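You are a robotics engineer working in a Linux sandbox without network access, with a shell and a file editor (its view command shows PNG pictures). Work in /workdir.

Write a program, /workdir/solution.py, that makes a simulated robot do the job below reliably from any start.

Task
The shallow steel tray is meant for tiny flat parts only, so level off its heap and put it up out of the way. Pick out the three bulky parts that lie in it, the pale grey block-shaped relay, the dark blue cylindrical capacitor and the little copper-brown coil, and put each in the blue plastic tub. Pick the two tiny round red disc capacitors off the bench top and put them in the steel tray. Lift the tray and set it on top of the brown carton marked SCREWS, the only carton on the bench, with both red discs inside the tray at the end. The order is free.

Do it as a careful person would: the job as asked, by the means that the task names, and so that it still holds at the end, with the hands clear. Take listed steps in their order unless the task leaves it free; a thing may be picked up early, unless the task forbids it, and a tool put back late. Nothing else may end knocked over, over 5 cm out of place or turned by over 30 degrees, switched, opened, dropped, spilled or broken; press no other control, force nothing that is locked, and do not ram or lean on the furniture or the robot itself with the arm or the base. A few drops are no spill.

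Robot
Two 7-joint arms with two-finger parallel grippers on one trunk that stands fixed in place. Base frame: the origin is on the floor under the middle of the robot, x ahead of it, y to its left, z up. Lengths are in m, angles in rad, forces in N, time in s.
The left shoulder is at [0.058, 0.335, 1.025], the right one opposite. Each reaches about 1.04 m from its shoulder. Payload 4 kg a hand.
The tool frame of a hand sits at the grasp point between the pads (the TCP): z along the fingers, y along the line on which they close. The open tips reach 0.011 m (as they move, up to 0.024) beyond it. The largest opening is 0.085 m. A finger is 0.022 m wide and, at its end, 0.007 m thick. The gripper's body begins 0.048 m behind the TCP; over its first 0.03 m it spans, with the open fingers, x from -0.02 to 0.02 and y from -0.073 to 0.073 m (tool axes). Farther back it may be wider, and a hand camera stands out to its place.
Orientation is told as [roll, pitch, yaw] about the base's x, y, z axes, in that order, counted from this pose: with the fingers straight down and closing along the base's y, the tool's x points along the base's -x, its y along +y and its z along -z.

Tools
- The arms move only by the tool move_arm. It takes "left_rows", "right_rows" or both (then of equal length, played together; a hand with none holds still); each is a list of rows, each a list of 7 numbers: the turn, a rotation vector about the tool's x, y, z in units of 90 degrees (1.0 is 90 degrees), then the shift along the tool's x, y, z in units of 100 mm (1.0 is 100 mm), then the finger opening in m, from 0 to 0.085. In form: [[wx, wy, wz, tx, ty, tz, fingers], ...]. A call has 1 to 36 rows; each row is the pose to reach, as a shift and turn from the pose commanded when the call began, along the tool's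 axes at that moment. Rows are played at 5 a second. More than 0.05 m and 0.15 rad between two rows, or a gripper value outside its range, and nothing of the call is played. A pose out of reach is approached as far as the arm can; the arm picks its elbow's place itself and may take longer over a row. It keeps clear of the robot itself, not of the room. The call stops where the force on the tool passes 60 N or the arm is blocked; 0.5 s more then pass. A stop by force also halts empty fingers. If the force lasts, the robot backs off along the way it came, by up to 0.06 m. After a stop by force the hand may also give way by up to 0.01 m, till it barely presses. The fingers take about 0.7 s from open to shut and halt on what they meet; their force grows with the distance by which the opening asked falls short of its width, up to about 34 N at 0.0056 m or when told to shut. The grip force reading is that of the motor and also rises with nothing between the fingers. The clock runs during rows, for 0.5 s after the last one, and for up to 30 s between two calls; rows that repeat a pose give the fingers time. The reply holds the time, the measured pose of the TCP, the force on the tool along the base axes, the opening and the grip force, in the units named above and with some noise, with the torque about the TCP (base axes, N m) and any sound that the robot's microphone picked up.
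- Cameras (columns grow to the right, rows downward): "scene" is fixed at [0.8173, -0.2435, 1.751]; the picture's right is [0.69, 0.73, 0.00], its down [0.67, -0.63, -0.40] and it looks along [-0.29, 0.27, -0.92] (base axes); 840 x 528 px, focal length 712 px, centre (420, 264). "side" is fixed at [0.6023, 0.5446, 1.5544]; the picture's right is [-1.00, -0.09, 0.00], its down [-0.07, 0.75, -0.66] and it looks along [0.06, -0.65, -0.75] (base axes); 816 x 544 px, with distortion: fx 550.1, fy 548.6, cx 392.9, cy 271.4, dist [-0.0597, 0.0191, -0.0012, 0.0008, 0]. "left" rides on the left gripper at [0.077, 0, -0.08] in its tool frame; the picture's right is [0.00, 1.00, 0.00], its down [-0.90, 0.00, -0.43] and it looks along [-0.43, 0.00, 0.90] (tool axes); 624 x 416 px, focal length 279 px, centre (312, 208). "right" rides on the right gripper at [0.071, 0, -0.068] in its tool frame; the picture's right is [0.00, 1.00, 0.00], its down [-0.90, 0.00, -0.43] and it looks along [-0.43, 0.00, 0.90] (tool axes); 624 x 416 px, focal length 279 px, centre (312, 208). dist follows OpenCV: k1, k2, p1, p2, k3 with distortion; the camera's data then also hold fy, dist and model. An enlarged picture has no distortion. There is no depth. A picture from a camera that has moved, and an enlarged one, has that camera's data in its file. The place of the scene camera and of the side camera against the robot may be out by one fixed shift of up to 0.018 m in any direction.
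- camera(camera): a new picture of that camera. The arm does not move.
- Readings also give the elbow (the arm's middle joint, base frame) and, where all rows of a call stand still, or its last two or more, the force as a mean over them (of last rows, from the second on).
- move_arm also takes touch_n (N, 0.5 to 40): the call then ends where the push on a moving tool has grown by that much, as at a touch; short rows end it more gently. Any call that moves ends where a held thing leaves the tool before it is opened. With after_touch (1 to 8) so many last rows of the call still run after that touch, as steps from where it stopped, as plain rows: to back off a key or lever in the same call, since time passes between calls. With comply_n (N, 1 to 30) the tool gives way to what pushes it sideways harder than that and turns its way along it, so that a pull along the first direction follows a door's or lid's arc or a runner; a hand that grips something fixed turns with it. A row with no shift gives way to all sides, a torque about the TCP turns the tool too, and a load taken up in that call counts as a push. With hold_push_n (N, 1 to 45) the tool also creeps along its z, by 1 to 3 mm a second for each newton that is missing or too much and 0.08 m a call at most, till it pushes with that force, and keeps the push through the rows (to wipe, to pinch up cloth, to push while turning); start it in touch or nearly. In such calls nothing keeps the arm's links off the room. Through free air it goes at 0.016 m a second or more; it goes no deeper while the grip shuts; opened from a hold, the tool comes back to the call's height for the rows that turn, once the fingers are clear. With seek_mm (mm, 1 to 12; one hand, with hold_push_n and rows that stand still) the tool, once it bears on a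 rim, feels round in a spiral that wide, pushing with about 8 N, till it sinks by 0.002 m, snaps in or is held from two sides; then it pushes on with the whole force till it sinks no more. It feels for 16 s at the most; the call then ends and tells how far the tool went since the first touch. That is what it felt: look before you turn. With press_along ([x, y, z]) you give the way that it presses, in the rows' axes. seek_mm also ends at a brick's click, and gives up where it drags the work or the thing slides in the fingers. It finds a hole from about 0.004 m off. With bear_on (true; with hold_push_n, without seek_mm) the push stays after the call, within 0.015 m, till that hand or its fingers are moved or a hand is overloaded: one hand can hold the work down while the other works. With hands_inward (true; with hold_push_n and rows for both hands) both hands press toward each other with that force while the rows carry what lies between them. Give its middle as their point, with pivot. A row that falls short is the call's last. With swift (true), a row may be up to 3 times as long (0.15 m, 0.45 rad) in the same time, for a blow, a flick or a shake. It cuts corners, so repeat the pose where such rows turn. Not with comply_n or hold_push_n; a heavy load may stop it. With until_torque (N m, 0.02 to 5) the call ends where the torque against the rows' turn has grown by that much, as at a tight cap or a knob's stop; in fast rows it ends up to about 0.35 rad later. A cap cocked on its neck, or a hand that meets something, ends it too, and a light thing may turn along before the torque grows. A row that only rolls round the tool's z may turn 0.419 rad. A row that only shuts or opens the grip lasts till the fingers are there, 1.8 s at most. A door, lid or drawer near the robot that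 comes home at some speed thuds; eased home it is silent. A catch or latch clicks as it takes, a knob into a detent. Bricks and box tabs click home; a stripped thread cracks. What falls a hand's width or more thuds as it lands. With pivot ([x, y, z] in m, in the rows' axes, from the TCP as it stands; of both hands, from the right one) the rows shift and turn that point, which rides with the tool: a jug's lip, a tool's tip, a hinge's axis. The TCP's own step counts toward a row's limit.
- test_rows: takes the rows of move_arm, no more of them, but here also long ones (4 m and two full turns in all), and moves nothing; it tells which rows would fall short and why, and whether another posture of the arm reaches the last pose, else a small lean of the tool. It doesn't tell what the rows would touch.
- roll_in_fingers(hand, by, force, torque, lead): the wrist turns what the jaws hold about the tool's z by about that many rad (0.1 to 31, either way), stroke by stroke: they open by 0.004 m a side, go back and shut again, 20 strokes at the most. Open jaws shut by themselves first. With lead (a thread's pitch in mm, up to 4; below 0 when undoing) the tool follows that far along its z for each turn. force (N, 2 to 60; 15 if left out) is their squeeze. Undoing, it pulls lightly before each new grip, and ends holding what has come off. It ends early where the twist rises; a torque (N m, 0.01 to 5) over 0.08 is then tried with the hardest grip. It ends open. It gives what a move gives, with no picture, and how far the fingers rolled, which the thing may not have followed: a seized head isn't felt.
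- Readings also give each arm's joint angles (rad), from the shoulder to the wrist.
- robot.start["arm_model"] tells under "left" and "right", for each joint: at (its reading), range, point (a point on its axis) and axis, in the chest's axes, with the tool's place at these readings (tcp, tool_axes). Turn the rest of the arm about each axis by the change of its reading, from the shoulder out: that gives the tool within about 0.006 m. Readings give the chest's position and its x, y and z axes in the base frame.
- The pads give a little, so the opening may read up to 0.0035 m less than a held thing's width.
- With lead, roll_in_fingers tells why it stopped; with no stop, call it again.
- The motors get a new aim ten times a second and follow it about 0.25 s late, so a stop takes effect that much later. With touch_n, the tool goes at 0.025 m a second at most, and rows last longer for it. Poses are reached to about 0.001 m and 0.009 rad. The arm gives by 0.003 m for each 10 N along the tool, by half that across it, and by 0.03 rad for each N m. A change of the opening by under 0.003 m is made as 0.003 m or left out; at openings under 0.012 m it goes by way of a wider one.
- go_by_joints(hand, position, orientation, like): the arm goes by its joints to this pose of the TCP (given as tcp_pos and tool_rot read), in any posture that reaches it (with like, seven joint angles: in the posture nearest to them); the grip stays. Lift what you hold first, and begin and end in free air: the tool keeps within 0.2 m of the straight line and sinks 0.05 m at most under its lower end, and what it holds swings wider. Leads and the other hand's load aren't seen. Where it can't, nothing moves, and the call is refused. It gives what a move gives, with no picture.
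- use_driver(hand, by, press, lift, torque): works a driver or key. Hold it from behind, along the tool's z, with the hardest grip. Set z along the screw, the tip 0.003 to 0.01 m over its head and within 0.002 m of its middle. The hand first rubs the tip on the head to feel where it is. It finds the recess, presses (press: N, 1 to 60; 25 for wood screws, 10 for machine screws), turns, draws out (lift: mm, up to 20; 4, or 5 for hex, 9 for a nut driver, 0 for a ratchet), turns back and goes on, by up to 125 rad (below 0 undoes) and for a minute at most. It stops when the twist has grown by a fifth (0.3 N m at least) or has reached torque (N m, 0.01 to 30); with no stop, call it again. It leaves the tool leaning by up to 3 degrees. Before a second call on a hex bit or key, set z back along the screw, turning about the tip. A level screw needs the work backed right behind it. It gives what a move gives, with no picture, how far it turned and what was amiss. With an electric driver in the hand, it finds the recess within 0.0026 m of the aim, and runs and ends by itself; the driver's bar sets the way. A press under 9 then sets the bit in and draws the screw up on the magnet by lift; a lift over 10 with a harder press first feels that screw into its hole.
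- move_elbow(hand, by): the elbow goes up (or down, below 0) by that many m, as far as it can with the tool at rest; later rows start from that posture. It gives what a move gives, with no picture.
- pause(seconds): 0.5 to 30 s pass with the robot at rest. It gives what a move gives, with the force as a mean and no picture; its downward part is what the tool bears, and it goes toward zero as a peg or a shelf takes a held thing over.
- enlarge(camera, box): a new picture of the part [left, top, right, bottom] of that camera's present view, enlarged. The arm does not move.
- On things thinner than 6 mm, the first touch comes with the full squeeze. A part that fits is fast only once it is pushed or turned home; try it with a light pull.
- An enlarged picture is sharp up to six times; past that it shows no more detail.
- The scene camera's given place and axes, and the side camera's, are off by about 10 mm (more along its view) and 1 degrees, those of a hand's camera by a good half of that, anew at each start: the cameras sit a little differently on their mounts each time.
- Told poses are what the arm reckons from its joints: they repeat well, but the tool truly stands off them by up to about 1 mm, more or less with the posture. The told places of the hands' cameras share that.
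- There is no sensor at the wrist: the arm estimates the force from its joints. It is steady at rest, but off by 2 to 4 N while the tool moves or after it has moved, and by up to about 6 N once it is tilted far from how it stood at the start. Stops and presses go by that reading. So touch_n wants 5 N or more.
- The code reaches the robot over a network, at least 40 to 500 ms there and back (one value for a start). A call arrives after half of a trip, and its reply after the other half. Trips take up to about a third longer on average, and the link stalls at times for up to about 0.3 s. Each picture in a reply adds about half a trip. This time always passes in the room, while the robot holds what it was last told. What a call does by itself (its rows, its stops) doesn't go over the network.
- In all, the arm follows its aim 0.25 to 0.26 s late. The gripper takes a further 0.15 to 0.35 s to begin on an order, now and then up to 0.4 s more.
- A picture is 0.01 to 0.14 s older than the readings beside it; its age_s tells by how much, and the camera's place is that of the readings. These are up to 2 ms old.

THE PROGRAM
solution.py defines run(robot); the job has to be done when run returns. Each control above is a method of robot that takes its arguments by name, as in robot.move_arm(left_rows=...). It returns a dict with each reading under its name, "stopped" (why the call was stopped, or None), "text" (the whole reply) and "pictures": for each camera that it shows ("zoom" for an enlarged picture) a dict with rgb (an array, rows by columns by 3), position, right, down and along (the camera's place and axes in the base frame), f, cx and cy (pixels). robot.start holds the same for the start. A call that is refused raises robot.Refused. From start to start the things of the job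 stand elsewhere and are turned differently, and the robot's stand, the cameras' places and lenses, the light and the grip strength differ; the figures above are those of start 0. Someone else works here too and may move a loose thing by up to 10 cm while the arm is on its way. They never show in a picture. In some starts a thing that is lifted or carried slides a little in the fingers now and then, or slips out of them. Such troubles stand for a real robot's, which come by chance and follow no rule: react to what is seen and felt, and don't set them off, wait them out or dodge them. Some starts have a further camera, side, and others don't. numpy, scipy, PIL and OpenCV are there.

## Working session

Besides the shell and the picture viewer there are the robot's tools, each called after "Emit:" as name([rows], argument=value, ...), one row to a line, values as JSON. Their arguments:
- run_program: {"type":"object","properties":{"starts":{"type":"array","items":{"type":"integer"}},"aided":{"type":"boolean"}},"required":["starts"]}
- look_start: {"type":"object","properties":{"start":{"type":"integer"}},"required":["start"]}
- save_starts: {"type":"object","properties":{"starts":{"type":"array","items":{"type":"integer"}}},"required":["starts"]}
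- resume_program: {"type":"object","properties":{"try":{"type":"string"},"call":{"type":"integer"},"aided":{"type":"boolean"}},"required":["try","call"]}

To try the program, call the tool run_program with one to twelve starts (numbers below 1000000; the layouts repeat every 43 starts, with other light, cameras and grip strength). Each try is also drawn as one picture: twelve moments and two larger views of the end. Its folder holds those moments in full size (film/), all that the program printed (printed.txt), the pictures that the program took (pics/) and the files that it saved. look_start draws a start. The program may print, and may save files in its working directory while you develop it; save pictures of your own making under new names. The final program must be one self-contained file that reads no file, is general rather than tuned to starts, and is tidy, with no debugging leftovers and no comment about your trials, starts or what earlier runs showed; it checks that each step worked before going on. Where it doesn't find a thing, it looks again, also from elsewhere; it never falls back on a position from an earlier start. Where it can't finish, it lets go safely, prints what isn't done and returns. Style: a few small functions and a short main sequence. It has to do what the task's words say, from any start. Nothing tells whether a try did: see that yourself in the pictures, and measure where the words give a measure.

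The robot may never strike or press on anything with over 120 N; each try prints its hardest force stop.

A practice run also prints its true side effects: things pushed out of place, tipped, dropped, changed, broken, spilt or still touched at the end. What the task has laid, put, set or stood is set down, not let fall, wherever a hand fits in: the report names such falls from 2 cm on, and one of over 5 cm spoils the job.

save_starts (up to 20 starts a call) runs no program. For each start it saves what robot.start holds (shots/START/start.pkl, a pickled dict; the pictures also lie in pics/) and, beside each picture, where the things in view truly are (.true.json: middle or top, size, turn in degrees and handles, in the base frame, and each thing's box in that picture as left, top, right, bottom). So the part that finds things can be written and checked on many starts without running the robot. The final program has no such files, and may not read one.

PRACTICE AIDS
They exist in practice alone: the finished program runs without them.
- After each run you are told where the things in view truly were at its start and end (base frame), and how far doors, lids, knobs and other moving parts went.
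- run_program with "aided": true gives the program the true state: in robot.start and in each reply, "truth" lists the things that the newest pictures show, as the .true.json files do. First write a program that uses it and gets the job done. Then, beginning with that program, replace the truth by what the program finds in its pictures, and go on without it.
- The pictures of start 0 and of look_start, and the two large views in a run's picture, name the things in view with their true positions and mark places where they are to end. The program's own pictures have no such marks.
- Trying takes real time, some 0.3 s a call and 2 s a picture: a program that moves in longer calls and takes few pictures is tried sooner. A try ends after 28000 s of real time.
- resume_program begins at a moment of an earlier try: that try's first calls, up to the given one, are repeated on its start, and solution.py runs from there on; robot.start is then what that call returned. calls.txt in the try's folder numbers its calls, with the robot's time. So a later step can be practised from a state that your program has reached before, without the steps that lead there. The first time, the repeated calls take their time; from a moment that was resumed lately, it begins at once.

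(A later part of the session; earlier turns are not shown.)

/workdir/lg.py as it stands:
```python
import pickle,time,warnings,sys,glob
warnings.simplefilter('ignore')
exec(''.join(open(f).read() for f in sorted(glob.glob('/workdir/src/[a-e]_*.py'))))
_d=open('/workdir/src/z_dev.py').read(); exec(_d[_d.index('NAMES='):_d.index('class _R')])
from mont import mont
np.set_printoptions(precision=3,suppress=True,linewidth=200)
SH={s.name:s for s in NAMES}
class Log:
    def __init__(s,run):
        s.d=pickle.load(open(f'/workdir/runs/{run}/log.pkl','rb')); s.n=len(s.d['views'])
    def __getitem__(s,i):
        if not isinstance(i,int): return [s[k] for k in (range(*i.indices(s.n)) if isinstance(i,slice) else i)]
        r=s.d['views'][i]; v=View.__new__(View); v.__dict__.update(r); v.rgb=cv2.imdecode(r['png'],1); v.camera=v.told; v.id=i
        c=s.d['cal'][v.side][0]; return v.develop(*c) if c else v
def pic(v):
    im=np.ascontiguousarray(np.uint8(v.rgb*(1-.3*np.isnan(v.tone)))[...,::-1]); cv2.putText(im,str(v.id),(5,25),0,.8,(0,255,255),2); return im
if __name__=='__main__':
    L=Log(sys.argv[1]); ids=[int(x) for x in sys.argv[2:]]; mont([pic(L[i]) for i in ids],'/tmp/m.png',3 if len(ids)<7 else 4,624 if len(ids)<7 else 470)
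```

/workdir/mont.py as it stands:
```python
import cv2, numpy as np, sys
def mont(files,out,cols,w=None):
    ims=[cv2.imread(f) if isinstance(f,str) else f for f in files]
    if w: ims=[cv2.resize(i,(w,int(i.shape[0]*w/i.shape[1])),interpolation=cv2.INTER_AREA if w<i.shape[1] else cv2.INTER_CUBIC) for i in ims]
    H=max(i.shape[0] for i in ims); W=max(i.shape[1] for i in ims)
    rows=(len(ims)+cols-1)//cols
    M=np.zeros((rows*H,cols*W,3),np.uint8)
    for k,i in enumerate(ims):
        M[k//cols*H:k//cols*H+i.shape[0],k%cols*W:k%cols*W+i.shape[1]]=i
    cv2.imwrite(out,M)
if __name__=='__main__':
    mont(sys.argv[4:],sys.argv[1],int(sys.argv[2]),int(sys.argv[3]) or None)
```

```bash
cd /workdir && awk '/deliver capacitor/{f=1} f' runs/018_start20/dev.txt | cut -c1-170 | head -120
```

```text
[122 205s] deliver capacitor True ======== cpu 2.4
[135 229s] survey  cpu 0.1
[135 229s] fit_mount ([-3.2, -0.7, 3.1, -6.9, 7.7, -4.7], 1671, 0.7604) cpu 1.4
    v42+6 r0.42    disc 0.81 @(0.779 0.274 0.760 -180) err(-1.1 -0.3 89)
    v48+3 r0.04    disc 1.34 @(0.779 0.274 0.760 -180) err(-0.6 -0.5 89)
[141 239s] is_round True cpu 0.0
[141 239s] lead_heading disc 1.34 @(0.779 0.274 0.760 90) err(-0.6 -0.5 -1) cpu 0.0
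[141 239s] plan_pick disc cost 0.60 (0.783 0.278 0.787) h-0 l17 r-0 w0.0165+0.0075 spot (0.004, 0) cpu 0.0
    v51+1 r0.02    disc 1.38 @(0.779 0.274 0.760 -180) err(-0.6 -0.3 89)
[145 244s] confirm disc [0.  0.2] 1.45 1.38 cpu 0.0
[147 249s] touch_down -0.6 mm F[-3.9, -0.5, 0.7] cpu 0.0
[149 253s] set_fingers 0.0120 -> 0.0104 f0 cpu 0.0
[150 255s] set_fingers 0.0240 -> 0.0244 f0 cpu 0.0
[151 256s] pick disc FAILED cpu 0.7
    v52+3 r0.04    disc 1.23 @(0.779 0.279 0.760 -180) err(-1.2 -0.5 84)
[159 264s] is_round True cpu 0.0
[159 264s] lead_heading disc 1.23 @(0.779 0.279 0.760 96) err(-1.2 -0.5 0) cpu 0.0
[159 264s] plan_pick disc cost 1.10 (0.776 0.282 0.787) h1 l30 r-0 w0.0165+0.0075 spot (0.004, 0) cpu 0.0
    v55+1 r0.02    disc 1.28 @(0.779 0.279 0.760 -180) err(-1.2 -0.5 84)
[163 268s] confirm disc [0. 0.] 1.33 1.28 cpu 0.0
[165 274s] touch_down -0.4 mm F[-4.1, -1.2, 1.6] cpu 0.0
[167 277s] set_fingers 0.0120 -> 0.0116 f4 cpu 0.0
[168 280s] set_fingers 0.0240 -> 0.0236 f0 cpu 0.0
[169 281s] pick disc FAILED cpu 0.7
    v56+3 r0.04    disc 1.24 @(0.780 0.279 0.760 -180) err(-1.1 -0.3 89)
[177 289s] is_round True cpu 0.0
[177 289s] lead_heading disc 1.24 @(0.780 0.279 0.760 90) err(-1.1 -0.3 -1) cpu 0.0
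[177 289s] plan_pick disc cost 1.23 (0.786 0.282 0.786) h-5 l10 r-0 w0.0165+0.0075 spot (0.004, 0) cpu 0.1
    v59+1 r0.02    disc 1.35 @(0.780 0.279 0.760 -180) err(-1.1 -0.3 89)
[181 294s] confirm disc [0. 0.] 1.41 1.35 cpu 0.0
[183 300s] touch_down -0.6 mm F[-3.0, -1.1, 2.3] cpu 0.0
[185 303s] set_fingers 0.0120 -> 0.0120 f0 cpu 0.0
[186 305s] set_fingers 0.0240 -> 0.0240 f0 cpu 0.0
[187 307s] pick disc FAILED cpu 0.8
    v60+3 r0.04    disc 1.22 @(0.779 0.277 0.760 -180) err(-1.0 -0.5 -86)
[195 315s] is_round True cpu 0.0
[195 315s] lead_heading disc 1.22 @(0.779 0.277 0.760 86) err(-1.0 -0.5 0) cpu 0.0
[195 315s] plan_pick disc cost 1.20 (0.777 0.281 0.787) h-9 l30 r-0 w0.0165+0.0075 spot (0.004, 0) cpu 0.0
    v63+1 r0.02    disc 1.27 @(0.779 0.277 0.760 -180) err(-1.0 -0.5 -86)
[199 320s] confirm disc [0. 0.] 1.33 1.27 cpu 0.0
[201 325s] touch_down -0.4 mm F[-2.7, -0.6, 2.1] cpu 0.0
[203 328s] set_fingers 0.0120 -> 0.0120 f0 cpu 0.0
[204 331s] set_fingers 0.0240 -> 0.0240 f0 cpu 0.0
[205 332s] pick disc FAILED cpu 0.7
    v64+3 r0.04    disc 1.29 @(0.757 0.276 0.760 -180) err(-0.8 -0.3 -37)
[213 340s] is_round True cpu 0.0
[213 340s] lead_heading disc 1.29 @(0.757 0.276 0.760 34) err(-0.8 -0.3 -3) cpu 0.0
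[213 340s] plan_pick disc cost 2.43 (0.761 0.278 0.787) h19 l17 r-0 w0.0090+0.0065 spot (0.001, 0) cpu 0.1
    v67+1 r0.02    disc 1.36 @(0.757 0.276 0.760 -180) err(-0.6 -0.3 -37)
[217 345s] confirm disc [0.2 0. ] 1.41 1.36 cpu 0.0
[219 350s] touch_down -0.1 mm F[-3.1, -0.9, 0.2] cpu 0.0
[221 353s] set_fingers 0.0060 -> 0.0040 f3 cpu 0.0
[222 355s] set_fingers 0.0155 -> 0.0159 f0 cpu 0.0
[223 356s] pick disc FAILED cpu 0.7
    v68+3 r0.04    disc 1.31 @(0.754 0.273 0.760 -180) err(-1.1 -0.4 -74)
[231 365s] is_round True cpu 0.0
[231 365s] lead_heading disc 1.31 @(0.754 0.273 0.760 72) err(-1.1 -0.4 -2) cpu 0.0
[231 365s] plan_pick disc cost 0.61 (0.753 0.266 0.786) h-98 l10 r0 w0.0090+0.0065 spot (-0.001, 0) cpu 0.1
    v71+1 r0.02    disc 1.33 @(0.754 0.273 0.760 -180) err(-0.9 -0.7 -74)
[235 372s] confirm disc [ 0.2 -0.2] 1.32 1.33 cpu 0.0
[237 377s] touch_down -0.3 mm F[-3.2, 0.1, 2.1] cpu 0.0
[239 380s] set_fingers 0.0060 -> 0.0048 f0 cpu 0.0
[240 382s] set_fingers 0.0155 -> 0.0156 f0 cpu 0.0
[241 384s] pick disc FAILED cpu 0.7
    v72+3 r0.04    disc 1.21 @(0.767 0.299 0.760 -180) err(-1.0 -0.8 -72)
[249 394s] is_round True cpu 0.0
[249 394s] lead_heading disc 1.21 @(0.767 0.299 0.760 254) err(-1.0 -0.8 2) cpu 0.0
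[249 394s] plan_pick disc cost 0.60 (0.766 0.293 0.786) h74 l38 r-0 w0.0090+0.0065 spot (0, 0) cpu 0.1
    v75+1 r0.02    disc 1.21 @(0.767 0.299 0.760 -180) err(-0.7 -1.1 -72)
[253 401s] confirm disc [ 0.2 -0.2] 1.23 1.21 cpu 0.0
[255 406s] touch_down -0.6 mm F[-1.9, -1.5, -0.7] cpu 0.0
[257 410s] set_fingers 0.0060 -> 0.0092 f28 cpu 0.0
[258 411s] pick disc HELD 0.0092 cpu 0.7
[258 411s] plan_put cost 0.00 (0.727 0.043 0.789) h-25 l38 r-0 cpu 0.0
[261 420s] confirm tray [0. 0.] 0.86 0.86 cpu 0.1
[263 426s] touch_down 1.0 mm F[-3.8, -0.9, 0.1] cpu 0.0
[264 426s] confirm tray [0. 0.] 0.67 0.67 cpu 0.1
[265 428s] set_fingers 0.0160 -> 0.0156 f0 cpu 0.0
    v78+3 r0.13    tray 1.02 @(0.732 0.040 0.760 175) err(-0.5 0.0 0)
    v78+3 r0.08 no relay 0.24 @(0.785 0.010 0.764 46) err(109.0 77.5 67)
    v78+3 r0.08 no coil 0.48 @(0.789 0.000 0.764 46) err(178.3 75.7 54)
    v78+3 r0.08 no capacitor 0.43 @(0.778 -0.004 0.764 -4) err(142.1 70.5 -86)
    v78+3 r0.08    disc 1.03 @(0.735 0.038 0.764 -180) err(-0.8 -0.5 26)
    v78+3 r0.08 no disc 0.58 @(0.789 -0.003 0.764 -180) err(53.4 -41.2 26)
[274 438s] count disc in tray: 1 cpu 0.7
    v42+6 r0.42    disc 0.67 @(0.874 0.379 0.760 -180) err(-2.1 -1.0 11)
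    v81+3 r0.04    disc 1.25 @(0.875 0.379 0.760 -180) err(-0.8 -0.8 11)
[280 446s] is_round True cpu 0.0
[280 446s] lead_heading disc 1.25 @(0.875 0.379 0.760 352) err(-0.8 -0.8 3) cpu 0.0
[280 446s] plan_pick disc cost 2.83 (0.866 0.378 0.786) h7 l42 r-0 w0.0090+0.0065 spot (-0.001, 0) cpu 0.0
    v84+1 r0.02    disc 1.24 @(0.875 0.379 0.760 -180) err(-1.3 -1.0 11)
[284 451s] confirm disc [-0.5 -0.2] 1.26 1.24 cpu 0.0
[286 456s] touch_down -0.6 mm F[-1.2, -1.3, 1.9] cpu 0.0
[288 460s] set_fingers 0.0060 -> 0.0076 f5 cpu 0.0
      !! 289 ['stopped in row 4 (left hand): the held thing left the tool; the commanded pose is now the measured one']
      !! LOST disc 289 (0.867 0.378 0.796) h7 l42 r0 0.0056
[290 463s] set_fingers 0.0155 -> 0.0156 f0 cpu 0.0
[291 464s] pick disc FAILED cpu 0.6
    v85+3 r0.04    disc 1.26 @(0.877 0.379 0.760 -180) err(-0.7 -0.4 -20)
[299 472s] is_round True cpu 0.0
[299 472s] lead_heading disc 1.26 @(0.877 0.379 0.760 20) err(-0.7 -0.4 0) cpu 0.0
[299 472s] plan_pick disc cost 1.22 (0.870 0.375 0.786) h30 l42 r-0 w0.0090+0.0065 spot (0, 0) cpu 0.0
    v88+1 r0.02    disc 1.24 @(0.877 0.379 0.760 -180) err(-1.2 -0.9 -20)
[303 478s] confirm disc [-0.5 -0.5] 1.23 1.24 cpu 0.0
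[305 483s] touch_down -0.5 mm F[-0.6, 1.1, 3.2] cpu 0.0
[307 486s] set_fingers 0.0060 -> 0.0092 f28 cpu 0.0
[308 488s] pick disc HELD 0.0092 cpu 0.6
[308 488s] plan_put cost 0.45 (0.696 0.043 0.789) h-25 l43 r0 cpu 0.1
[310 494s] confirm tray [0. 0.] 0.92 0.92 cpu 0.1
[312 499s] touch_down -0.5 mm F[-4.8, -1.1, 3.3] cpu 0.0
[313 499s] confirm tray [0. 0.] 0.84 0.84 cpu 0.1
[314 501s] set_fingers 0.0160 -> 0.0156 f0 cpu 0.0
    v91+3 r0.13    tray 1.01 @(0.731 0.037 0.760 175) err(-0.5 -0.5 0)
    v91+3 r0.08 no relay 0.25 @(0.784 0.007 0.764 46) err(108.0 74.5 67)
    v91+3 r0.08 no coil 0.49 @(0.788 -0.004 0.764 41) err(177.0 71.3 49)
    v91+3 r0.08 no capacitor 0.43 @(0.776 -0.007 0.764 -4) err(140.7 67.4 -86)
    v91+3 r0.08    disc 1.20 @(0.701 0.036 0.764 -180) err(-1.2 -0.5 26)
    v91+3 r0.08    disc 1.03 @(0.734 0.034 0.764 -180) err(-0.8 0.0 26)
[323 511s] count disc in tray: 2 cpu 0.6
[323 511s] deliver disc True ======== cpu 10.3
```

```bash
cd /workdir && python3 lg.py 018_start20 48 51 55 59 63 67 71 75 81 84 88
```

```text
(no output)
```

View /tmp/m.png

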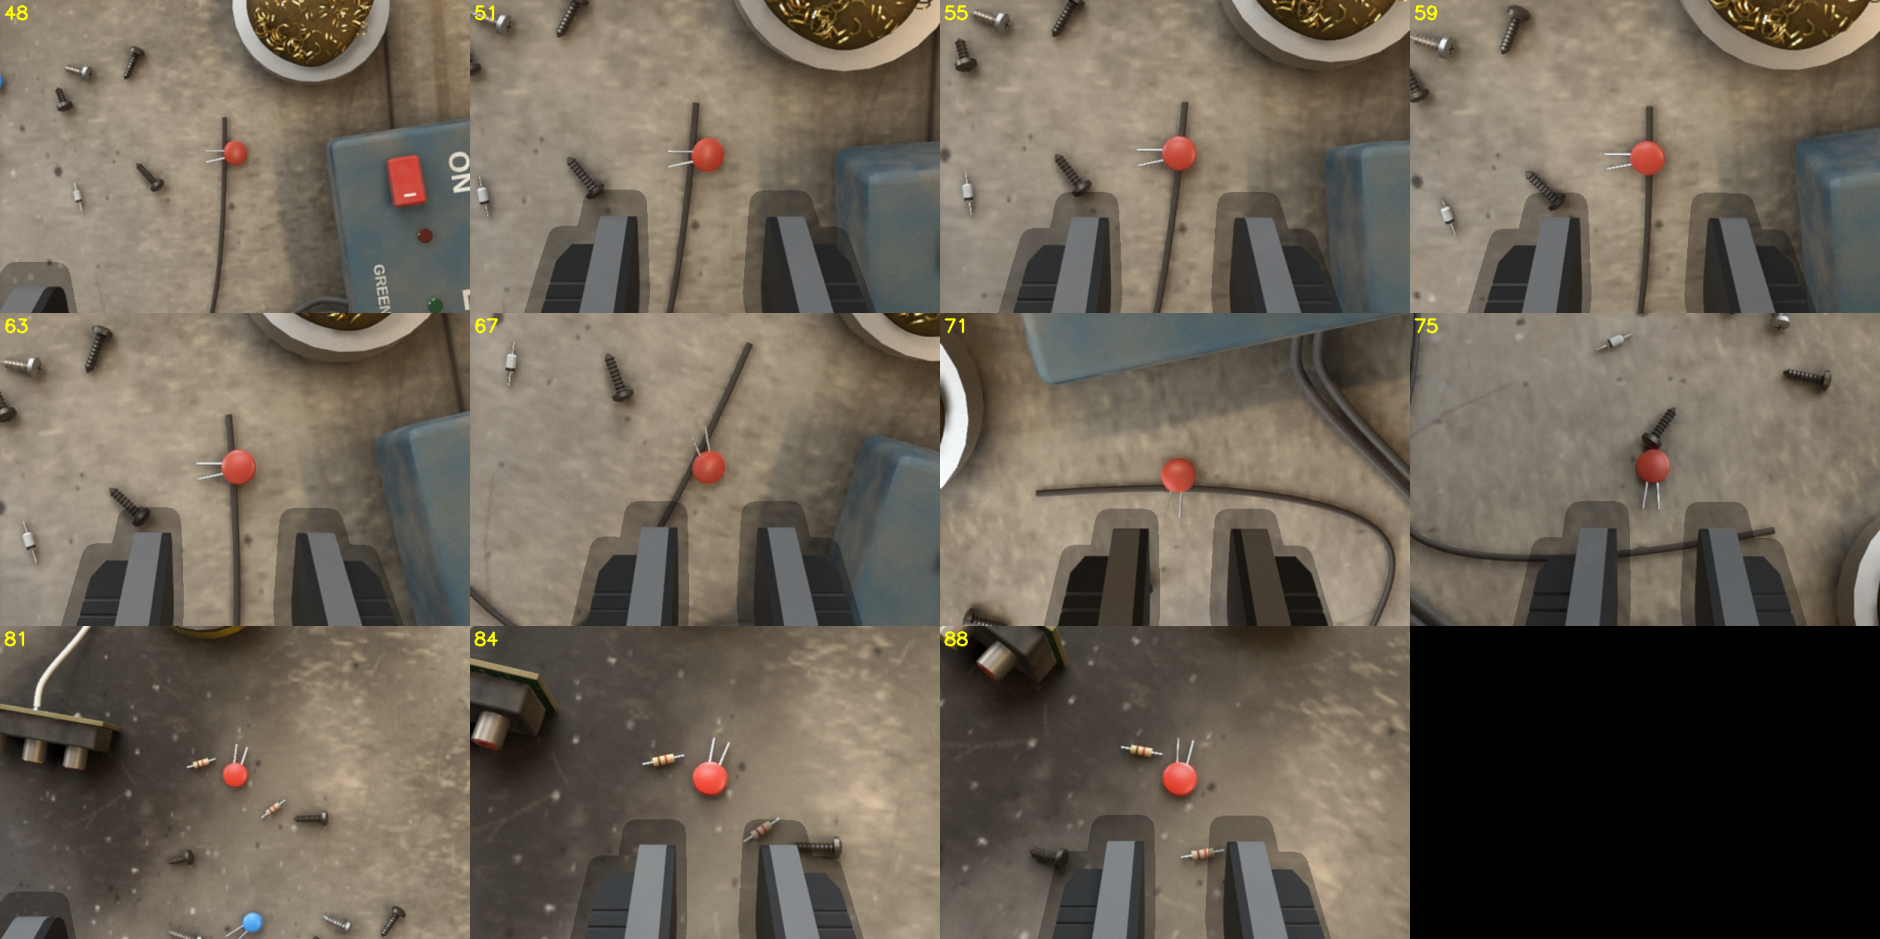

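```bash
cd /workdir && cat > /tmp/q.py <<'E'
import sys; sys.path.insert(0,'/workdir')
from lg import *
L=Log('018_start20')
for i in (48,51,52,55,56,59,60,63,64,67,68,71,72,75,81,84,85,88):
    T=L.d['views'][i]['truth']
    print(i,[{k:t[k] for k in t if k not in('name','box')} for t in T if t['name']=='disc capacitor' and t['size'][0]>.0165][:2])
print(sorted({t['name'] for v in L.d['views'] for t in v['truth']}))
E
python3 /tmp/q.py; sed -n 140,152p runs/018_start20/calls.txt | cut -c1-300; ls runs/018_start20
```

```text
48 [{'centre': [0.78, 0.278, 0.764], 'size': [0.017, 0.009, 0.005], 'yaw': 91.0, 'tilt': 21, 'foot_top_z': [0.758, 0.769]}, {'centre': [0.88, 0.379, 0.762], 'size': [0.017, 0.009, 0.005], 'yaw': -11.0, 'tilt': 2, 'foot_top_z': [0.759, 0.765]}]
51 [{'centre': [0.78, 0.278, 0.764], 'size': [0.017, 0.009, 0.005], 'yaw': 91.0, 'tilt': 21, 'foot_top_z': [0.758, 0.769]}, {'centre': [0.88, 0.379, 0.762], 'size': [0.017, 0.009, 0.005], 'yaw': -11.0, 'tilt': 2, 'foot_top_z': [0.759, 0.765]}]
52 [{'centre': [0.78, 0.283, 0.763], 'size': [0.017, 0.009, 0.005], 'yaw': 96.0, 'tilt': 6, 'foot_top_z': [0.759, 0.766]}, {'centre': [0.88, 0.379, 0.762], 'size': [0.017, 0.009, 0.005], 'yaw': -11.0, 'tilt': 2, 'foot_top_z': [0.759, 0.765]}]
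55 [{'centre': [0.78, 0.283, 0.763], 'size': [0.017, 0.009, 0.005], 'yaw': 96.0, 'tilt': 6, 'foot_top_z': [0.759, 0.766]}, {'centre': [0.88, 0.379, 0.762], 'size': [0.017, 0.009, 0.005], 'yaw': -11.0, 'tilt': 2, 'foot_top_z': [0.759, 0.765]}]
56 [{'centre': [0.781, 0.283, 0.763], 'size': [0.017, 0.009, 0.005], 'yaw': 91.0, 'tilt': 6, 'foot_top_z': [0.759, 0.766]}, {'centre': [0.88, 0.379, 0.762], 'size': [0.017, 0.009, 0.005], 'yaw': -11.0, 'tilt': 2, 'foot_top_z': [0.759, 0.765]}]
59 [{'centre': [0.781, 0.283, 0.763], 'size': [0.017, 0.009, 0.005], 'yaw': 91.0, 'tilt': 6, 'foot_top_z': [0.759, 0.766]}, {'centre': [0.88, 0.379, 0.762], 'size': [0.017, 0.009, 0.005], 'yaw': -11.0, 'tilt': 2, 'foot_top_z': [0.759, 0.765]}]
60 [{'centre': [0.78, 0.281, 0.763], 'size': [0.017, 0.009, 0.005], 'yaw': 86.0, 'tilt': 12, 'foot_top_z': [0.759, 0.768]}, {'centre': [0.88, 0.379, 0.762], 'size': [0.017, 0.009, 0.005], 'yaw': -11.0, 'tilt': 2, 'foot_top_z': [0.759, 0.765]}]
63 [{'centre': [0.78, 0.281, 0.763], 'size': [0.017, 0.009, 0.005], 'yaw': 86.0, 'tilt': 12, 'foot_top_z': [0.759, 0.768]}, {'centre': [0.88, 0.379, 0.762], 'size': [0.017, 0.009, 0.005], 'yaw': -11.0, 'tilt': 2, 'foot_top_z': [0.759, 0.765]}]
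64 [{'centre': [0.761, 0.279, 0.764], 'size': [0.017, 0.009, 0.005], 'yaw': 37.0, 'tilt': 161, 'foot_top_z': [0.758, 0.769]}, {'centre': [0.88, 0.379, 0.762], 'size': [0.017, 0.009, 0.005], 'yaw': -11.0, 'tilt': 2, 'foot_top_z': [0.759, 0.765]}]
67 [{'centre': [0.761, 0.279, 0.764], 'size': [0.017, 0.009, 0.005], 'yaw': 37.0, 'tilt': 161, 'foot_top_z': [0.758, 0.769]}, {'centre': [0.88, 0.379, 0.762], 'size': [0.017, 0.009, 0.005], 'yaw': -11.0, 'tilt': 2, 'foot_top_z': [0.759, 0.765]}]
68 [{'centre': [0.756, 0.277, 0.764], 'size': [0.017, 0.009, 0.005], 'yaw': 74.0, 'tilt': 162, 'foot_top_z': [0.759, 0.769]}, {'centre': [0.88, 0.379, 0.762], 'size': [0.017, 0.009, 0.005], 'yaw': -11.0, 'tilt': 2, 'foot_top_z': [0.759, 0.765]}]
71 [{'centre': [0.756, 0.277, 0.764], 'size': [0.017, 0.009, 0.005], 'yaw': 74.0, 'tilt': 162, 'foot_top_z': [0.759, 0.769]}, {'centre': [0.88, 0.379, 0.762], 'size': [0.017, 0.009, 0.005], 'yaw': -11.0, 'tilt': 2, 'foot_top_z': [0.759, 0.765]}]
72 [{'centre': [0.767, 0.296, 0.762], 'size': [0.017, 0.009, 0.005], 'yaw': -108.0, 'tilt': 178, 'foot_top_z': [0.759, 0.765]}, {'centre': [0.88, 0.379, 0.762], 'size': [0.017, 0.009, 0.005], 'yaw': -11.0, 'tilt': 2, 'foot_top_z': [0.759, 0.765]}]
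75 [{'centre': [0.767, 0.296, 0.762], 'size': [0.017, 0.009, 0.005], 'yaw': -108.0, 'tilt': 178, 'foot_top_z': [0.759, 0.765]}, {'centre': [0.88, 0.379, 0.762], 'size': [0.017, 0.009, 0.005], 'yaw': -11.0, 'tilt': 2, 'foot_top_z': [0.759, 0.765]}]
81 [{'centre': [0.732, 0.04, 0.766], 'size': [0.017, 0.009, 0.005], 'yaw': 154.0, 'tilt': 178, 'foot_top_z': [0.763, 0.769]}, {'centre': [0.88, 0.379, 0.762], 'size': [0.017, 0.009, 0.005], 'yaw': -11.0, 'tilt': 2, 'foot_top_z': [0.759, 0.765]}]
84 [{'centre': [0.732, 0.04, 0.766], 'size': [0.017, 0.009, 0.005], 'yaw': 154.0, 'tilt': 178, 'foot_top_z': [0.763, 0.769]}, {'centre': [0.88, 0.379, 0.762], 'size': [0.017, 0.009, 0.005], 'yaw': -11.0, 'tilt': 2, 'foot_top_z': [0.759, 0.765]}]
85 [{'centre': [0.732, 0.04, 0.766], 'size': [0.017, 0.009, 0.005], 'yaw': 154.0, 'tilt': 178, 'foot_top_z': [0.763, 0.769]}, {'centre': [0.882, 0.381, 0.762], 'size': [0.017, 0.009, 0.005], 'yaw': 20.0, 'tilt': 2, 'foot_top_z': [0.759, 0.765]}]
88 [{'centre': [0.732, 0.04, 0.766], 'size': [0.017, 0.009, 0.005], 'yaw': 154.0, 'tilt': 178, 'foot_top_z': [0.763, 0.769]}, {'centre': [0.882, 0.381, 0.762], 'size': [0.017, 0.009, 0.005], 'yaw': 20.0, 'tilt': 2, 'foot_top_z': [0.759, 0.765]}]
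['AA battery', 'AV jack board', 'AV line tester', 'battery checker', 'black jumper wire', 'black plug adapter', 'black test button', 'blue parts tub', 'brass wool tip cleaner', 'capacitor', 'choke coil', 'diode', 'disc capacitor', 'extension board', 'far socket switch', 'grey extension plug', 'heat sink', 'iron rest', 'mains switch', 'middle socket switch', 'near socket switch', 'orange iron plug', 'parts tray', 'red slider', 'relay', 'resistor', 'screw', 'slide switch', 'soldering iron', 'spares box', 'sprung battery contact', 'tester switch']
140 239.3 s move_arm
141 239.4 s enlarge
142 240.9 s move_arm
143 242.5 s move_arm
144 243.9 s move_arm
145 244.0 s enlarge
146 246.8 s move_arm
147 249.2 s move_arm
148 250.4 s move_arm
149 252.6 s move_arm
150 254.6 s move_arm
151 256.0 s move_arm
152 257.2 s move_arm
calls.txt
dev.txt
film
film.png
log.pkl
pics
printed.txt
solution.py
```

```bash
cd /workdir && for s in 10 27 3 30; do echo "=== $s"; awk '/deliver capacitor/{f=1} f' runs/018_start$s/dev.txt | grep -E 'lead_heading|plan_pick disc|touch_down|set_fingers 0.00|set_fingers 0.0120|LOST|pick disc|plan_put|count' | cut -c1-130; done
```

```text
=== 10
[141 257s] lead_heading disc 1.31 @(0.743 0.295 0.762 216) err(-0.1 -0.4 3) cpu 0.0
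[141 257s] plan_pick disc cost 1.22 (0.735 0.290 0.787) h31 l42 r-0 w0.0090+0.0065 spot (0.001, 0) cpu 0.1
[147 270s] touch_down -0.9 mm F[0.1, -2.3, 3.5] cpu 0.0
[149 273s] set_fingers 0.0060 -> 0.0092 f17 cpu 0.0
[150 275s] pick disc HELD 0.0092 cpu 0.8
[150 275s] plan_put cost 0.00 (0.677 -0.008 0.792) h-25 l43 r-0 cpu 0.0
[154 287s] touch_down -2.5 mm F[-0.2, -2.4, 1.8] cpu 0.0
[165 300s] count disc in tray: 1 cpu 0.7
[183 325s] lead_heading disc 1.30 @(0.838 0.328 0.762 262) err(0.4 -0.2 4) cpu 0.0
[183 325s] plan_pick disc cost 0.60 (0.841 0.323 0.788) h-8 l17 r-0 w0.0165+0.0075 spot (0.004, 0) cpu 0.0
[189 337s] touch_down -0.8 mm F[0.8, 0.2, -0.6] cpu 0.0
[191 340s] set_fingers 0.0120 -> 0.0168 f14 cpu 0.0
      !! LOST disc 192 (0.841 0.324 0.797) h-8 l18 r0 0.0104
[194 345s] pick disc FAILED cpu 0.6
[202 354s] lead_heading disc 1.30 @(0.837 0.326 0.762 264) err(-0.1 0.3 3) cpu 0.0
[202 354s] plan_pick disc cost 0.89 (0.835 0.323 0.788) h-6 l30 r-0 w0.0165+0.0075 spot (0.004, 0) cpu 0.0
[208 365s] touch_down -0.9 mm F[1.9, -1.6, 0.2] cpu 0.0
[210 368s] set_fingers 0.0120 -> 0.0164 f15 cpu 0.0
      !! LOST disc 211 (0.835 0.322 0.797) h-6 l30 r0 0.0097
[213 373s] pick disc FAILED cpu 0.7
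[221 381s] lead_heading disc 1.31 @(0.836 0.322 0.762 268) err(0.2 0.5 2) cpu 0.0
[221 381s] plan_pick disc cost 1.00 (0.841 0.318 0.787) h-2 l12 r-0 w0.0165+0.0075 spot (0.004, 0) cpu 0.0
[227 393s] touch_down -0.8 mm F[0.0, -0.8, -0.6] cpu 0.0
[229 396s] set_fingers 0.0120 -> 0.0164 f15 cpu 0.0
[230 398s] pick disc HELD 0.0164 cpu 0.6
[230 398s] plan_put cost 0.45 (0.713 -0.013 0.791) h-25 l13 r-0 cpu 0.1
[234 410s] touch_down -0.3 mm F[-0.4, -0.4, 0.4] cpu 0.0
[245 422s] count disc in tray: 2 cpu 0.7
[258 448s] touch_down -1.6 mm F[0.3, -0.7, 0.3] cpu 0.0
[260 452s] set_fingers 0.0000 -> 0.0028 f22 cpu 0.0
[261 454s] plan_put cost 0.00 (0.562 -0.165 0.885) h15 l18 r0 cpu 0.0
[265 465s] touch_down -0.6 mm F[0.1, 0.8, 0.2] cpu 0.0
[276 477s] count tray in carton: 1 cpu 0.4
[282 484s] count disc in tray: 2 cpu 0.6
=== 27
[141 230s] lead_heading disc 1.32 @(0.682 0.182 0.759 342) err(1.5 0.1 2) cpu 0.0
[141 230s] plan_pick disc cost 0.97 (0.676 0.183 0.785) h-8 l37 r-0 w0.0090+0.0065 spot (0, 0) cpu 0.1
[147 240s] touch_down 1.0 mm F[-0.2, -0.3, 1.9] cpu 0.0
[149 243s] set_fingers 0.0060 -> 0.0091 f8 cpu 0.0
[150 244s] pick disc HELD 0.0091 cpu 0.7
[150 244s] plan_put cost 0.00 (0.677 -0.056 0.791) h-35 l38 r-0 cpu 0.1
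      !! LOST disc 151 (0.669 0.137 0.848) h-13 l37 r0 0.0053
[159 255s] count disc in tray: 0 cpu 0.8
[183 283s] lead_heading disc 1.37 @(0.785 0.365 0.759 90) err(0.7 1.0 -1) cpu 0.0
[183 283s] plan_pick disc cost 0.30 (0.785 0.368 0.785) h80 l18 r0 w0.0090+0.0065 spot (0, 0) cpu 0.0
[189 295s] touch_down 0.9 mm F[-2.0, -1.0, 0.8] cpu 0.0
[191 298s] set_fingers 0.0060 -> 0.0091 f9 cpu 0.0
[192 300s] pick disc HELD 0.0091 cpu 0.7
[192 300s] plan_put cost 0.00 (0.684 -0.060 0.790) h-35 l18 r0 cpu 0.1
      !! LOST disc 194 (0.707 0.087 0.849) h3 l11 r-1 0.0043
[202 315s] count disc in tray: 0 cpu 0.7
[256 389s] lead_heading disc 1.31 @(0.706 0.192 0.759 334) err(0.8 0.2 0) cpu 0.0
[256 389s] plan_pick disc cost 1.72 (0.711 0.193 0.785) h69 l17 r-0 w0.0165+0.0075 spot (0.004, 0) cpu 0.0
[262 400s] touch_down 0.7 mm F[-1.0, 0.6, 1.4] cpu 0.0
[264 404s] set_fingers 0.0120 -> 0.0168 f14 cpu 0.0
      !! LOST disc 265 (0.711 0.194 0.794) h69 l17 r-0 0.0101
[267 408s] pick disc FAILED cpu 0.6
[275 418s] lead_heading disc 1.33 @(0.709 0.190 0.759 338) err(1.0 0.5 0) cpu 0.0
[275 418s] plan_pick disc cost 1.57 (0.714 0.192 0.785) h-107 l-15 r-0 w0.0165+0.0045 spot (0.004, 0) cpu 0.0
[281 430s] touch_down 0.6 mm F[-1.4, 0.5, 0.5] cpu 0.0
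[283 434s] set_fingers 0.0120 -> 0.0132 f3 cpu 0.0
[285 437s] pick disc FAILED cpu 0.6
[293 447s] lead_heading disc 1.31 @(0.709 0.191 0.759 348) err(1.4 0.6 1) cpu 0.0
[293 447s] plan_pick disc cost 0.84 (0.713 0.187 0.785) h78 l30 r-0 w0.0165+0.0075 spot (0.004, 0) cpu 0.0
[299 460s] touch_down 0.7 mm F[-1.8, 1.2, 0.1] cpu 0.0
[301 464s] set_fingers 0.0120 -> 0.0163 f14 cpu 0.0
[302 466s] pick disc HELD 0.0163 cpu 0.6
[302 466s] plan_put cost 0.00 (0.677 -0.060 0.790) h-35 l30 r-0 cpu 0.1
      !! LOST disc 306 (0.653 -0.043 0.841) h-35 l30 r-0 0.012
[308 487s] touch_down -0.2 mm F[0.1, 0.4, 1.2] cpu 0.0
[316 495s] count disc in tray: 1 cpu 0.6
[322 502s] lead_heading disc 1.29 @(0.769 0.092 0.759 320) err(0.8 -0.1 1) cpu 0.0
[322 502s] plan_pick disc cost 0.34 (0.773 0.088 0.785) h-50 l10 r-0 w0.0090+0.0065 spot (0, 0) cpu 0.0
[328 513s] touch_down 0.6 mm F[-1.9, 0.2, 0.6] cpu 0.0
[330 516s] set_fingers 0.0060 -> 0.0091 f16 cpu 0.0
[331 518s] pick disc HELD 0.0089 cpu 0.6
[331 518s] plan_put cost 0.00 (0.688 -0.064 0.789) h-35 l10 r-0 cpu 0.1
[335 527s] touch_down 0.5 mm F[-1.7, 0.3, 0.4] cpu 0.0
[346 538s] count disc in tray: 2 cpu 0.6
[359 561s] touch_down -1.1 mm F[-2.2, 0.6, 5.4] cpu 0.0
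[361 564s] set_fingers 0.0000 -> 0.0029 f20 cpu 0.0
[362 566s] plan_put cost 0.00 (0.628 -0.382 0.880) h3 l18 r0 cpu 0.0
      !! LOST tray 363 (0.672 -0.104 0.883) h-5 l18 r0 0.0
[371 576s] count tray in carton: 0 cpu 0.4
[383 594s] touch_down -0.8 mm F[1.1, 0.5, 1.0] cpu 0.0
[385 597s] set_fingers 0.0000 -> 0.0029 f21 cpu 0.0
[386 599s] plan_put cost 0.00 (0.621 -0.297 0.882) h3 l17 r0 cpu 0.0
[390 610s] touch_down -0.7 mm F[-2.8, 1.4, 6.9] cpu 0.0
[401 622s] count tray in carton: 1 cpu 0.4
[407 628s] count disc in tray: 2 cpu 0.6
=== 3
[140 273s] lead_heading disc 1.34 @(0.712 0.323 0.760 294) err(-0.1 -0.5 4) cpu 0.0
[140 273s] plan_pick disc cost 0.03 (0.713 0.323 0.787) h-66 l22 r-0 w0.0090+0.0065 spot (0, 0) cpu 0.1
[146 286s] touch_down -0.1 mm F[-0.9, -1.0, 1.1] cpu 0.0
[148 290s] set_fingers 0.0060 -> 0.0093 f14 cpu 0.0
[149 292s] pick disc HELD 0.0093 cpu 0.7
[149 292s] plan_put cost 0.00 (0.683 -0.010 0.790) h-25 l23 r0 cpu 0.0
[153 304s] touch_down 0.1 mm F[0.7, 0.1, -0.2] cpu 0.0
[164 318s] count disc in tray: 1 cpu 0.7
[194 365s] lead_heading disc 1.18 @(0.673 0.411 0.760 224) err(0.2 -1.1 3) cpu 0.0
[194 365s] plan_pick disc cost 2.97 (0.672 0.410 0.787) h29 l30 r-0 w0.0090+0.0065 spot (-0.001, 0) cpu 0.1
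[200 377s] touch_down -0.4 mm F[-0.3, -1.9, -2.0] cpu 0.0
[202 380s] set_fingers 0.0060 -> 0.0061 f0 cpu 0.0
[204 384s] pick disc FAILED cpu 0.7
[212 395s] lead_heading disc 1.27 @(0.670 0.405 0.760 278) err(0.7 -0.5 1) cpu 0.0
[212 395s] plan_pick disc cost 0.84 (0.672 0.401 0.787) h3 l22 r-0 w0.0165+0.0075 spot (0.004, 0) cpu 0.1
[218 406s] touch_down -0.4 mm F[0.7, -0.6, 0.6] cpu 0.0
[220 410s] set_fingers 0.0120 -> 0.0165 f15 cpu 0.0
      !! LOST disc 221 (0.672 0.400 0.798) h3 l23 r-0 0.0116
[223 415s] pick disc FAILED cpu 0.8
[231 424s] lead_heading disc 1.33 @(0.670 0.400 0.760 280) err(0.7 -0.5 3) cpu 0.0
[231 424s] plan_pick disc cost 0.88 (0.677 0.397 0.786) h10 l10 r-0 w0.0165+0.0075 spot (0.004, 0) cpu 0.1
[237 437s] touch_down -0.5 mm F[-0.1, -3.2, 1.6] cpu 0.0
[239 441s] set_fingers 0.0120 -> 0.0165 f16 cpu 0.0
[240 443s] pick disc HELD 0.0165 cpu 0.8
[240 443s] plan_put cost 0.45 (0.717 -0.016 0.790) h-25 l10 r-0 cpu 0.1
[244 455s] touch_down 0.1 mm F[-1.1, -0.3, 1.2] cpu 0.0
[255 471s] count disc in tray: 2 cpu 0.6
[268 498s] touch_down 0.2 mm F[0.0, -0.1, 1.9] cpu 0.0
[270 502s] set_fingers 0.0000 -> 0.0029 f32 cpu 0.0
[271 504s] plan_put cost 0.00 (0.687 -0.220 0.881) h3 l42 r-0 cpu 0.0
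[275 516s] touch_down -0.6 mm F[-2.0, -0.4, 3.0] cpu 0.0
[286 531s] count tray in carton: 1 cpu 0.4
[292 539s] count disc in tray: 2 cpu 0.6
=== 30
[141 243s] lead_heading disc 1.37 @(0.705 0.338 0.760 92) err(0.3 -0.8 -1) cpu 0.0
[141 243s] plan_pick disc cost 0.60 (0.707 0.342 0.786) h2 l17 r-0 w0.0165+0.0075 spot (0.004, 0) cpu 0.1
[147 253s] touch_down 0.8 mm F[-1.4, -1.2, 1.8] cpu 0.0
[149 256s] set_fingers 0.0120 -> 0.0164 f16 cpu 0.0
[150 258s] pick disc HELD 0.0164 cpu 0.8
[150 258s] plan_put cost 0.00 (0.686 0.043 0.792) h-25 l18 r-0 cpu 0.1
[154 269s] touch_down -0.8 mm F[1.4, 0.1, 0.9] cpu 0.0
[165 281s] count disc in tray: 1 cpu 0.8
[171 288s] lead_heading disc 1.32 @(0.627 0.128 0.760 34) err(0.6 -0.8 0) cpu 0.0
[171 288s] plan_pick disc cost 0.00 (0.630 0.130 0.786) h34 l18 r-0 w0.0090+0.0065 spot (0, 0) cpu 0.1
[177 300s] touch_down 0.9 mm F[1.0, -0.8, 2.1] cpu 0.0
[179 304s] set_fingers 0.0060 -> 0.0092 f20 cpu 0.0
[180 306s] pick disc HELD 0.0092 cpu 1.3
[180 306s] plan_put cost 0.45 (0.657 0.041 0.791) h-25 l17 r-0 cpu 0.1
      !! LOST disc 184 (0.657 0.040 0.792) h-25 l17 r-0 0.0064
[184 318s] touch_down 1.6 mm F[0.4, -1.2, 1.0] cpu 0.0
[192 326s] count disc in tray: 2 cpu 0.7
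[205 351s] touch_down -0.7 mm F[-2.6, -0.3, 4.0] cpu 0.0
[207 354s] set_fingers 0.0000 -> 0.0028 f24 cpu 0.0
[208 356s] plan_put cost 0.00 (0.776 -0.085 0.880) h16 l20 r0 cpu 0.0
[212 366s] touch_down -0.8 mm F[-1.5, -0.5, 4.0] cpu 0.0
[223 379s] count tray in carton: 1 cpu 0.5
[229 385s] count disc in tray: 2 cpu 0.7
```

```bash
cd /workdir && ls; ls runs | tr '\n' ' '; ls runs/017_start3; cat runs/017_start3/dev.txt | grep -v '^    v' | cut -c1-150 | head -60; diff runs/017_start3/solution.py runs/016_start20/solution.py | grep '^<' | tail -60
```

```text
__pycache__
base.py
build.sh
dev.py
ed.py
lg.py
lit.py
lit2.py
lit3.py
mont.py
pics
probe2.py
runs
shots
show.sh
sim.py
sm.sh
solution.py
src
start0
t1.py
t10.py
t11.py
t12.py
t13.py
t2.py
t3.py
t4.py
t5.py
t6.py
t7.py
t8.py
t9.py
tab.py
tab2.py
vt.py
x15.py
x17.py
004_start0 005_start53 006_start2 007_start19 008_start14 009_start14 010_start12 010_start20 010_start26 010_start3 010_start30 010_start33 010_start5 010_start8 011_start0 012_start0 013_start1 013_start11 013_start12 013_start20 013_start3 013_start30 014_start3 015_start3 016_start20 017_start3 018_start10 018_start15 018_start20 018_start26 018_start27 018_start3 018_start30 018_start36 calls.txt
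film
film.png
out.txt
pics
printed.txt
solution.py
<     spots = np.array(spots)[spot.astype(int)]
<     middle = apply(container.pose, spots * (1, 1, 0))
<     middle[:, 2] = container.support + load.thing.shape.size[2] / 2
<     poses = frame(middle, attitude(container.yaw + turn, more_lean - lean, more_roll + roll))
<     poses = shifted(poses, -poses[:, :3, :3] @ load.points.mean(0))
<     spin = wrap(container.yaw + turn - arm.bearing(middle))
<     costs = spots[:, 2] + 2 * (more_lean ** 2 + more_roll ** 2) + 0.03 * spin ** 2
<     return cheapest(arm, terrain, poses, costs, np.vstack([gripper(load.release), load.points]))[1]
< 
< 
< def free_spots(container, shape, contents):
<     """Spots (x, y, cost) in the container, kept apart from what lies there."""
<     if shape is TRAY:
<         return [(x, y, 15 * np.hypot(x, y)) for x in (-.03, -.015, 0, .015, .03)
<                 for y in (-.015, 0, .015)]
<     best = 0.015 if shape is DISC else 0.035 * (shape is not CAPACITOR)
<     spots = []
<     for x, y in itertools.product(np.linspace(-.04, .04, 11), (-.008, 0, .008)):
<         point = apply(container.pose, np.array([x, y, 0]))
<         taken = any(thing.covers(point, 0.018) for thing in contents)
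<         spots.append((x, y, 8 * abs(abs(x) - best) + 10 * abs(y) + taken))
<     return spots
< 
<     class R:
<         def __getattr__(s,k): return getattr(robot,k)
<     r=R(); r.start=dict(robot.pause(seconds=.5)); r.start['pictures']=robot.camera(camera='left')['pictures']
<     arm=Arm(r,'left'); f=open('out.txt','w'); last=np.array([.712,.323,.76])
<     def disc():
<         for k in range(3):
<             T=[t for t in robot.enlarge(camera='left',box=[150,100,470,330])['truth'] if t['name']=='disc capacitor' and t['size'][0]>.0165 and np.hypot(*(t['centre']-last)[:2])<.06]
<             if T: break
<             arm.go(arm.viewpoint(last,.2))
<         t=T[0]; a=np.radians(t['yaw']); c=np.array(t['centre'])-.004*np.array([np.cos(a),np.sin(a),0]); c[2]=.76
<         return Thing(DISC,c,a),t['tilt']
<     d,_=disc(); home=np.array([.716,.316,.76])
<     tests=[('len',l,a,.024,.012) for l in (10,20,30,40) for a in (.0007,.0028)]+[('len',20,.0028,.021,.012),('len',30,.0028,.021,.012)]
<     tests+=[('side',l,a,.0135,.006) for l in (17,30,42) for a in (-.001,.0007,.0025)]+[('side',10,.004,.0135,.006),('side',5,.006,.0135,.006)]
<     for n,(kind,lean,along,op,sq) in enumerate(tests):
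<             last=d.foot; grip=GRIPS[DISC][kind=='len']
<             L=np.radians(lean); P=[]
<             for fl in (0,np.pi):
<               for ll in (L,-L):
<                 p=frame(apply(d.pose,np.r_[grip.spot,0]),attitude(d.yaw+grip.heading+fl,ll))
<                 u=p[:3,0]*(1,1,0); u/=np.linalg.norm(u)
<                 p=shifted(p,np.sign(ll)*(HALF_PAD*p[:3,0]+along*u)); pts=apply(p,gripper(op))
<                 p=backed(p,(pts[:,2].min()-.76)/p[2,2])
<                 if arm.reaches(p): P.append(p)
<             if not P: print(kind,lean,'no reach',file=f); continue
<             p=min(P,key=lambda p:abs(p[:3,:3]-arm.pose[:3,:3]).sum())
<             arm.travel(backed(p,.03),.85,op); t=arm.touch_down(p); e=(np.linalg.inv(p)@arm.pose)[:2,3]*1000
<             arm.go(backed(arm.pose,-.0005)); e2=(np.linalg.inv(p)@arm.pose)[:2,3]*1000; arm.set_fingers(sq); w=arm.width; g=arm.reading['left_grip_force']
<             ok=arm.holds(grip)
<             if ok:
<                 q=arm.pose; arm.load=Load(d,grip,q)
<                 arm.go(shifted(q,.01*UP),step=.005); arm.load and arm.go(shifted(q,(.03,0,.01)),shifted(q,home-d.foot+(0,0,.01)),step=.02)
<                 ok=arm.load is not None; w2=arm.width
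<                 arm.go(shifted(q,home-d.foot+.0005*UP),step=.003)
<             arm.load=None; arm.set_fingers(op); arm.go(backed(arm.pose,.05),step=.02)
<             d2,tilt=disc()
<             print(kind,'lean',lean,'along',along,'open',op,'touch %.1f w %.4f f%.0f'%(t*1000,w,g),ok,'%.4f'%(w2 if ok else 0),'e',e.round(1),e2.round(1),'moved %.1f turned %.0f tilt %s'%(np.linalg.norm(d2.foot-(home if ok else d.foot))*1000,np.degrees(wrap(d2.yaw-d.yaw)),tilt),file=f,flush=True); d=d2cat: runs/017_start3/dev.txt: No such file or directory
```

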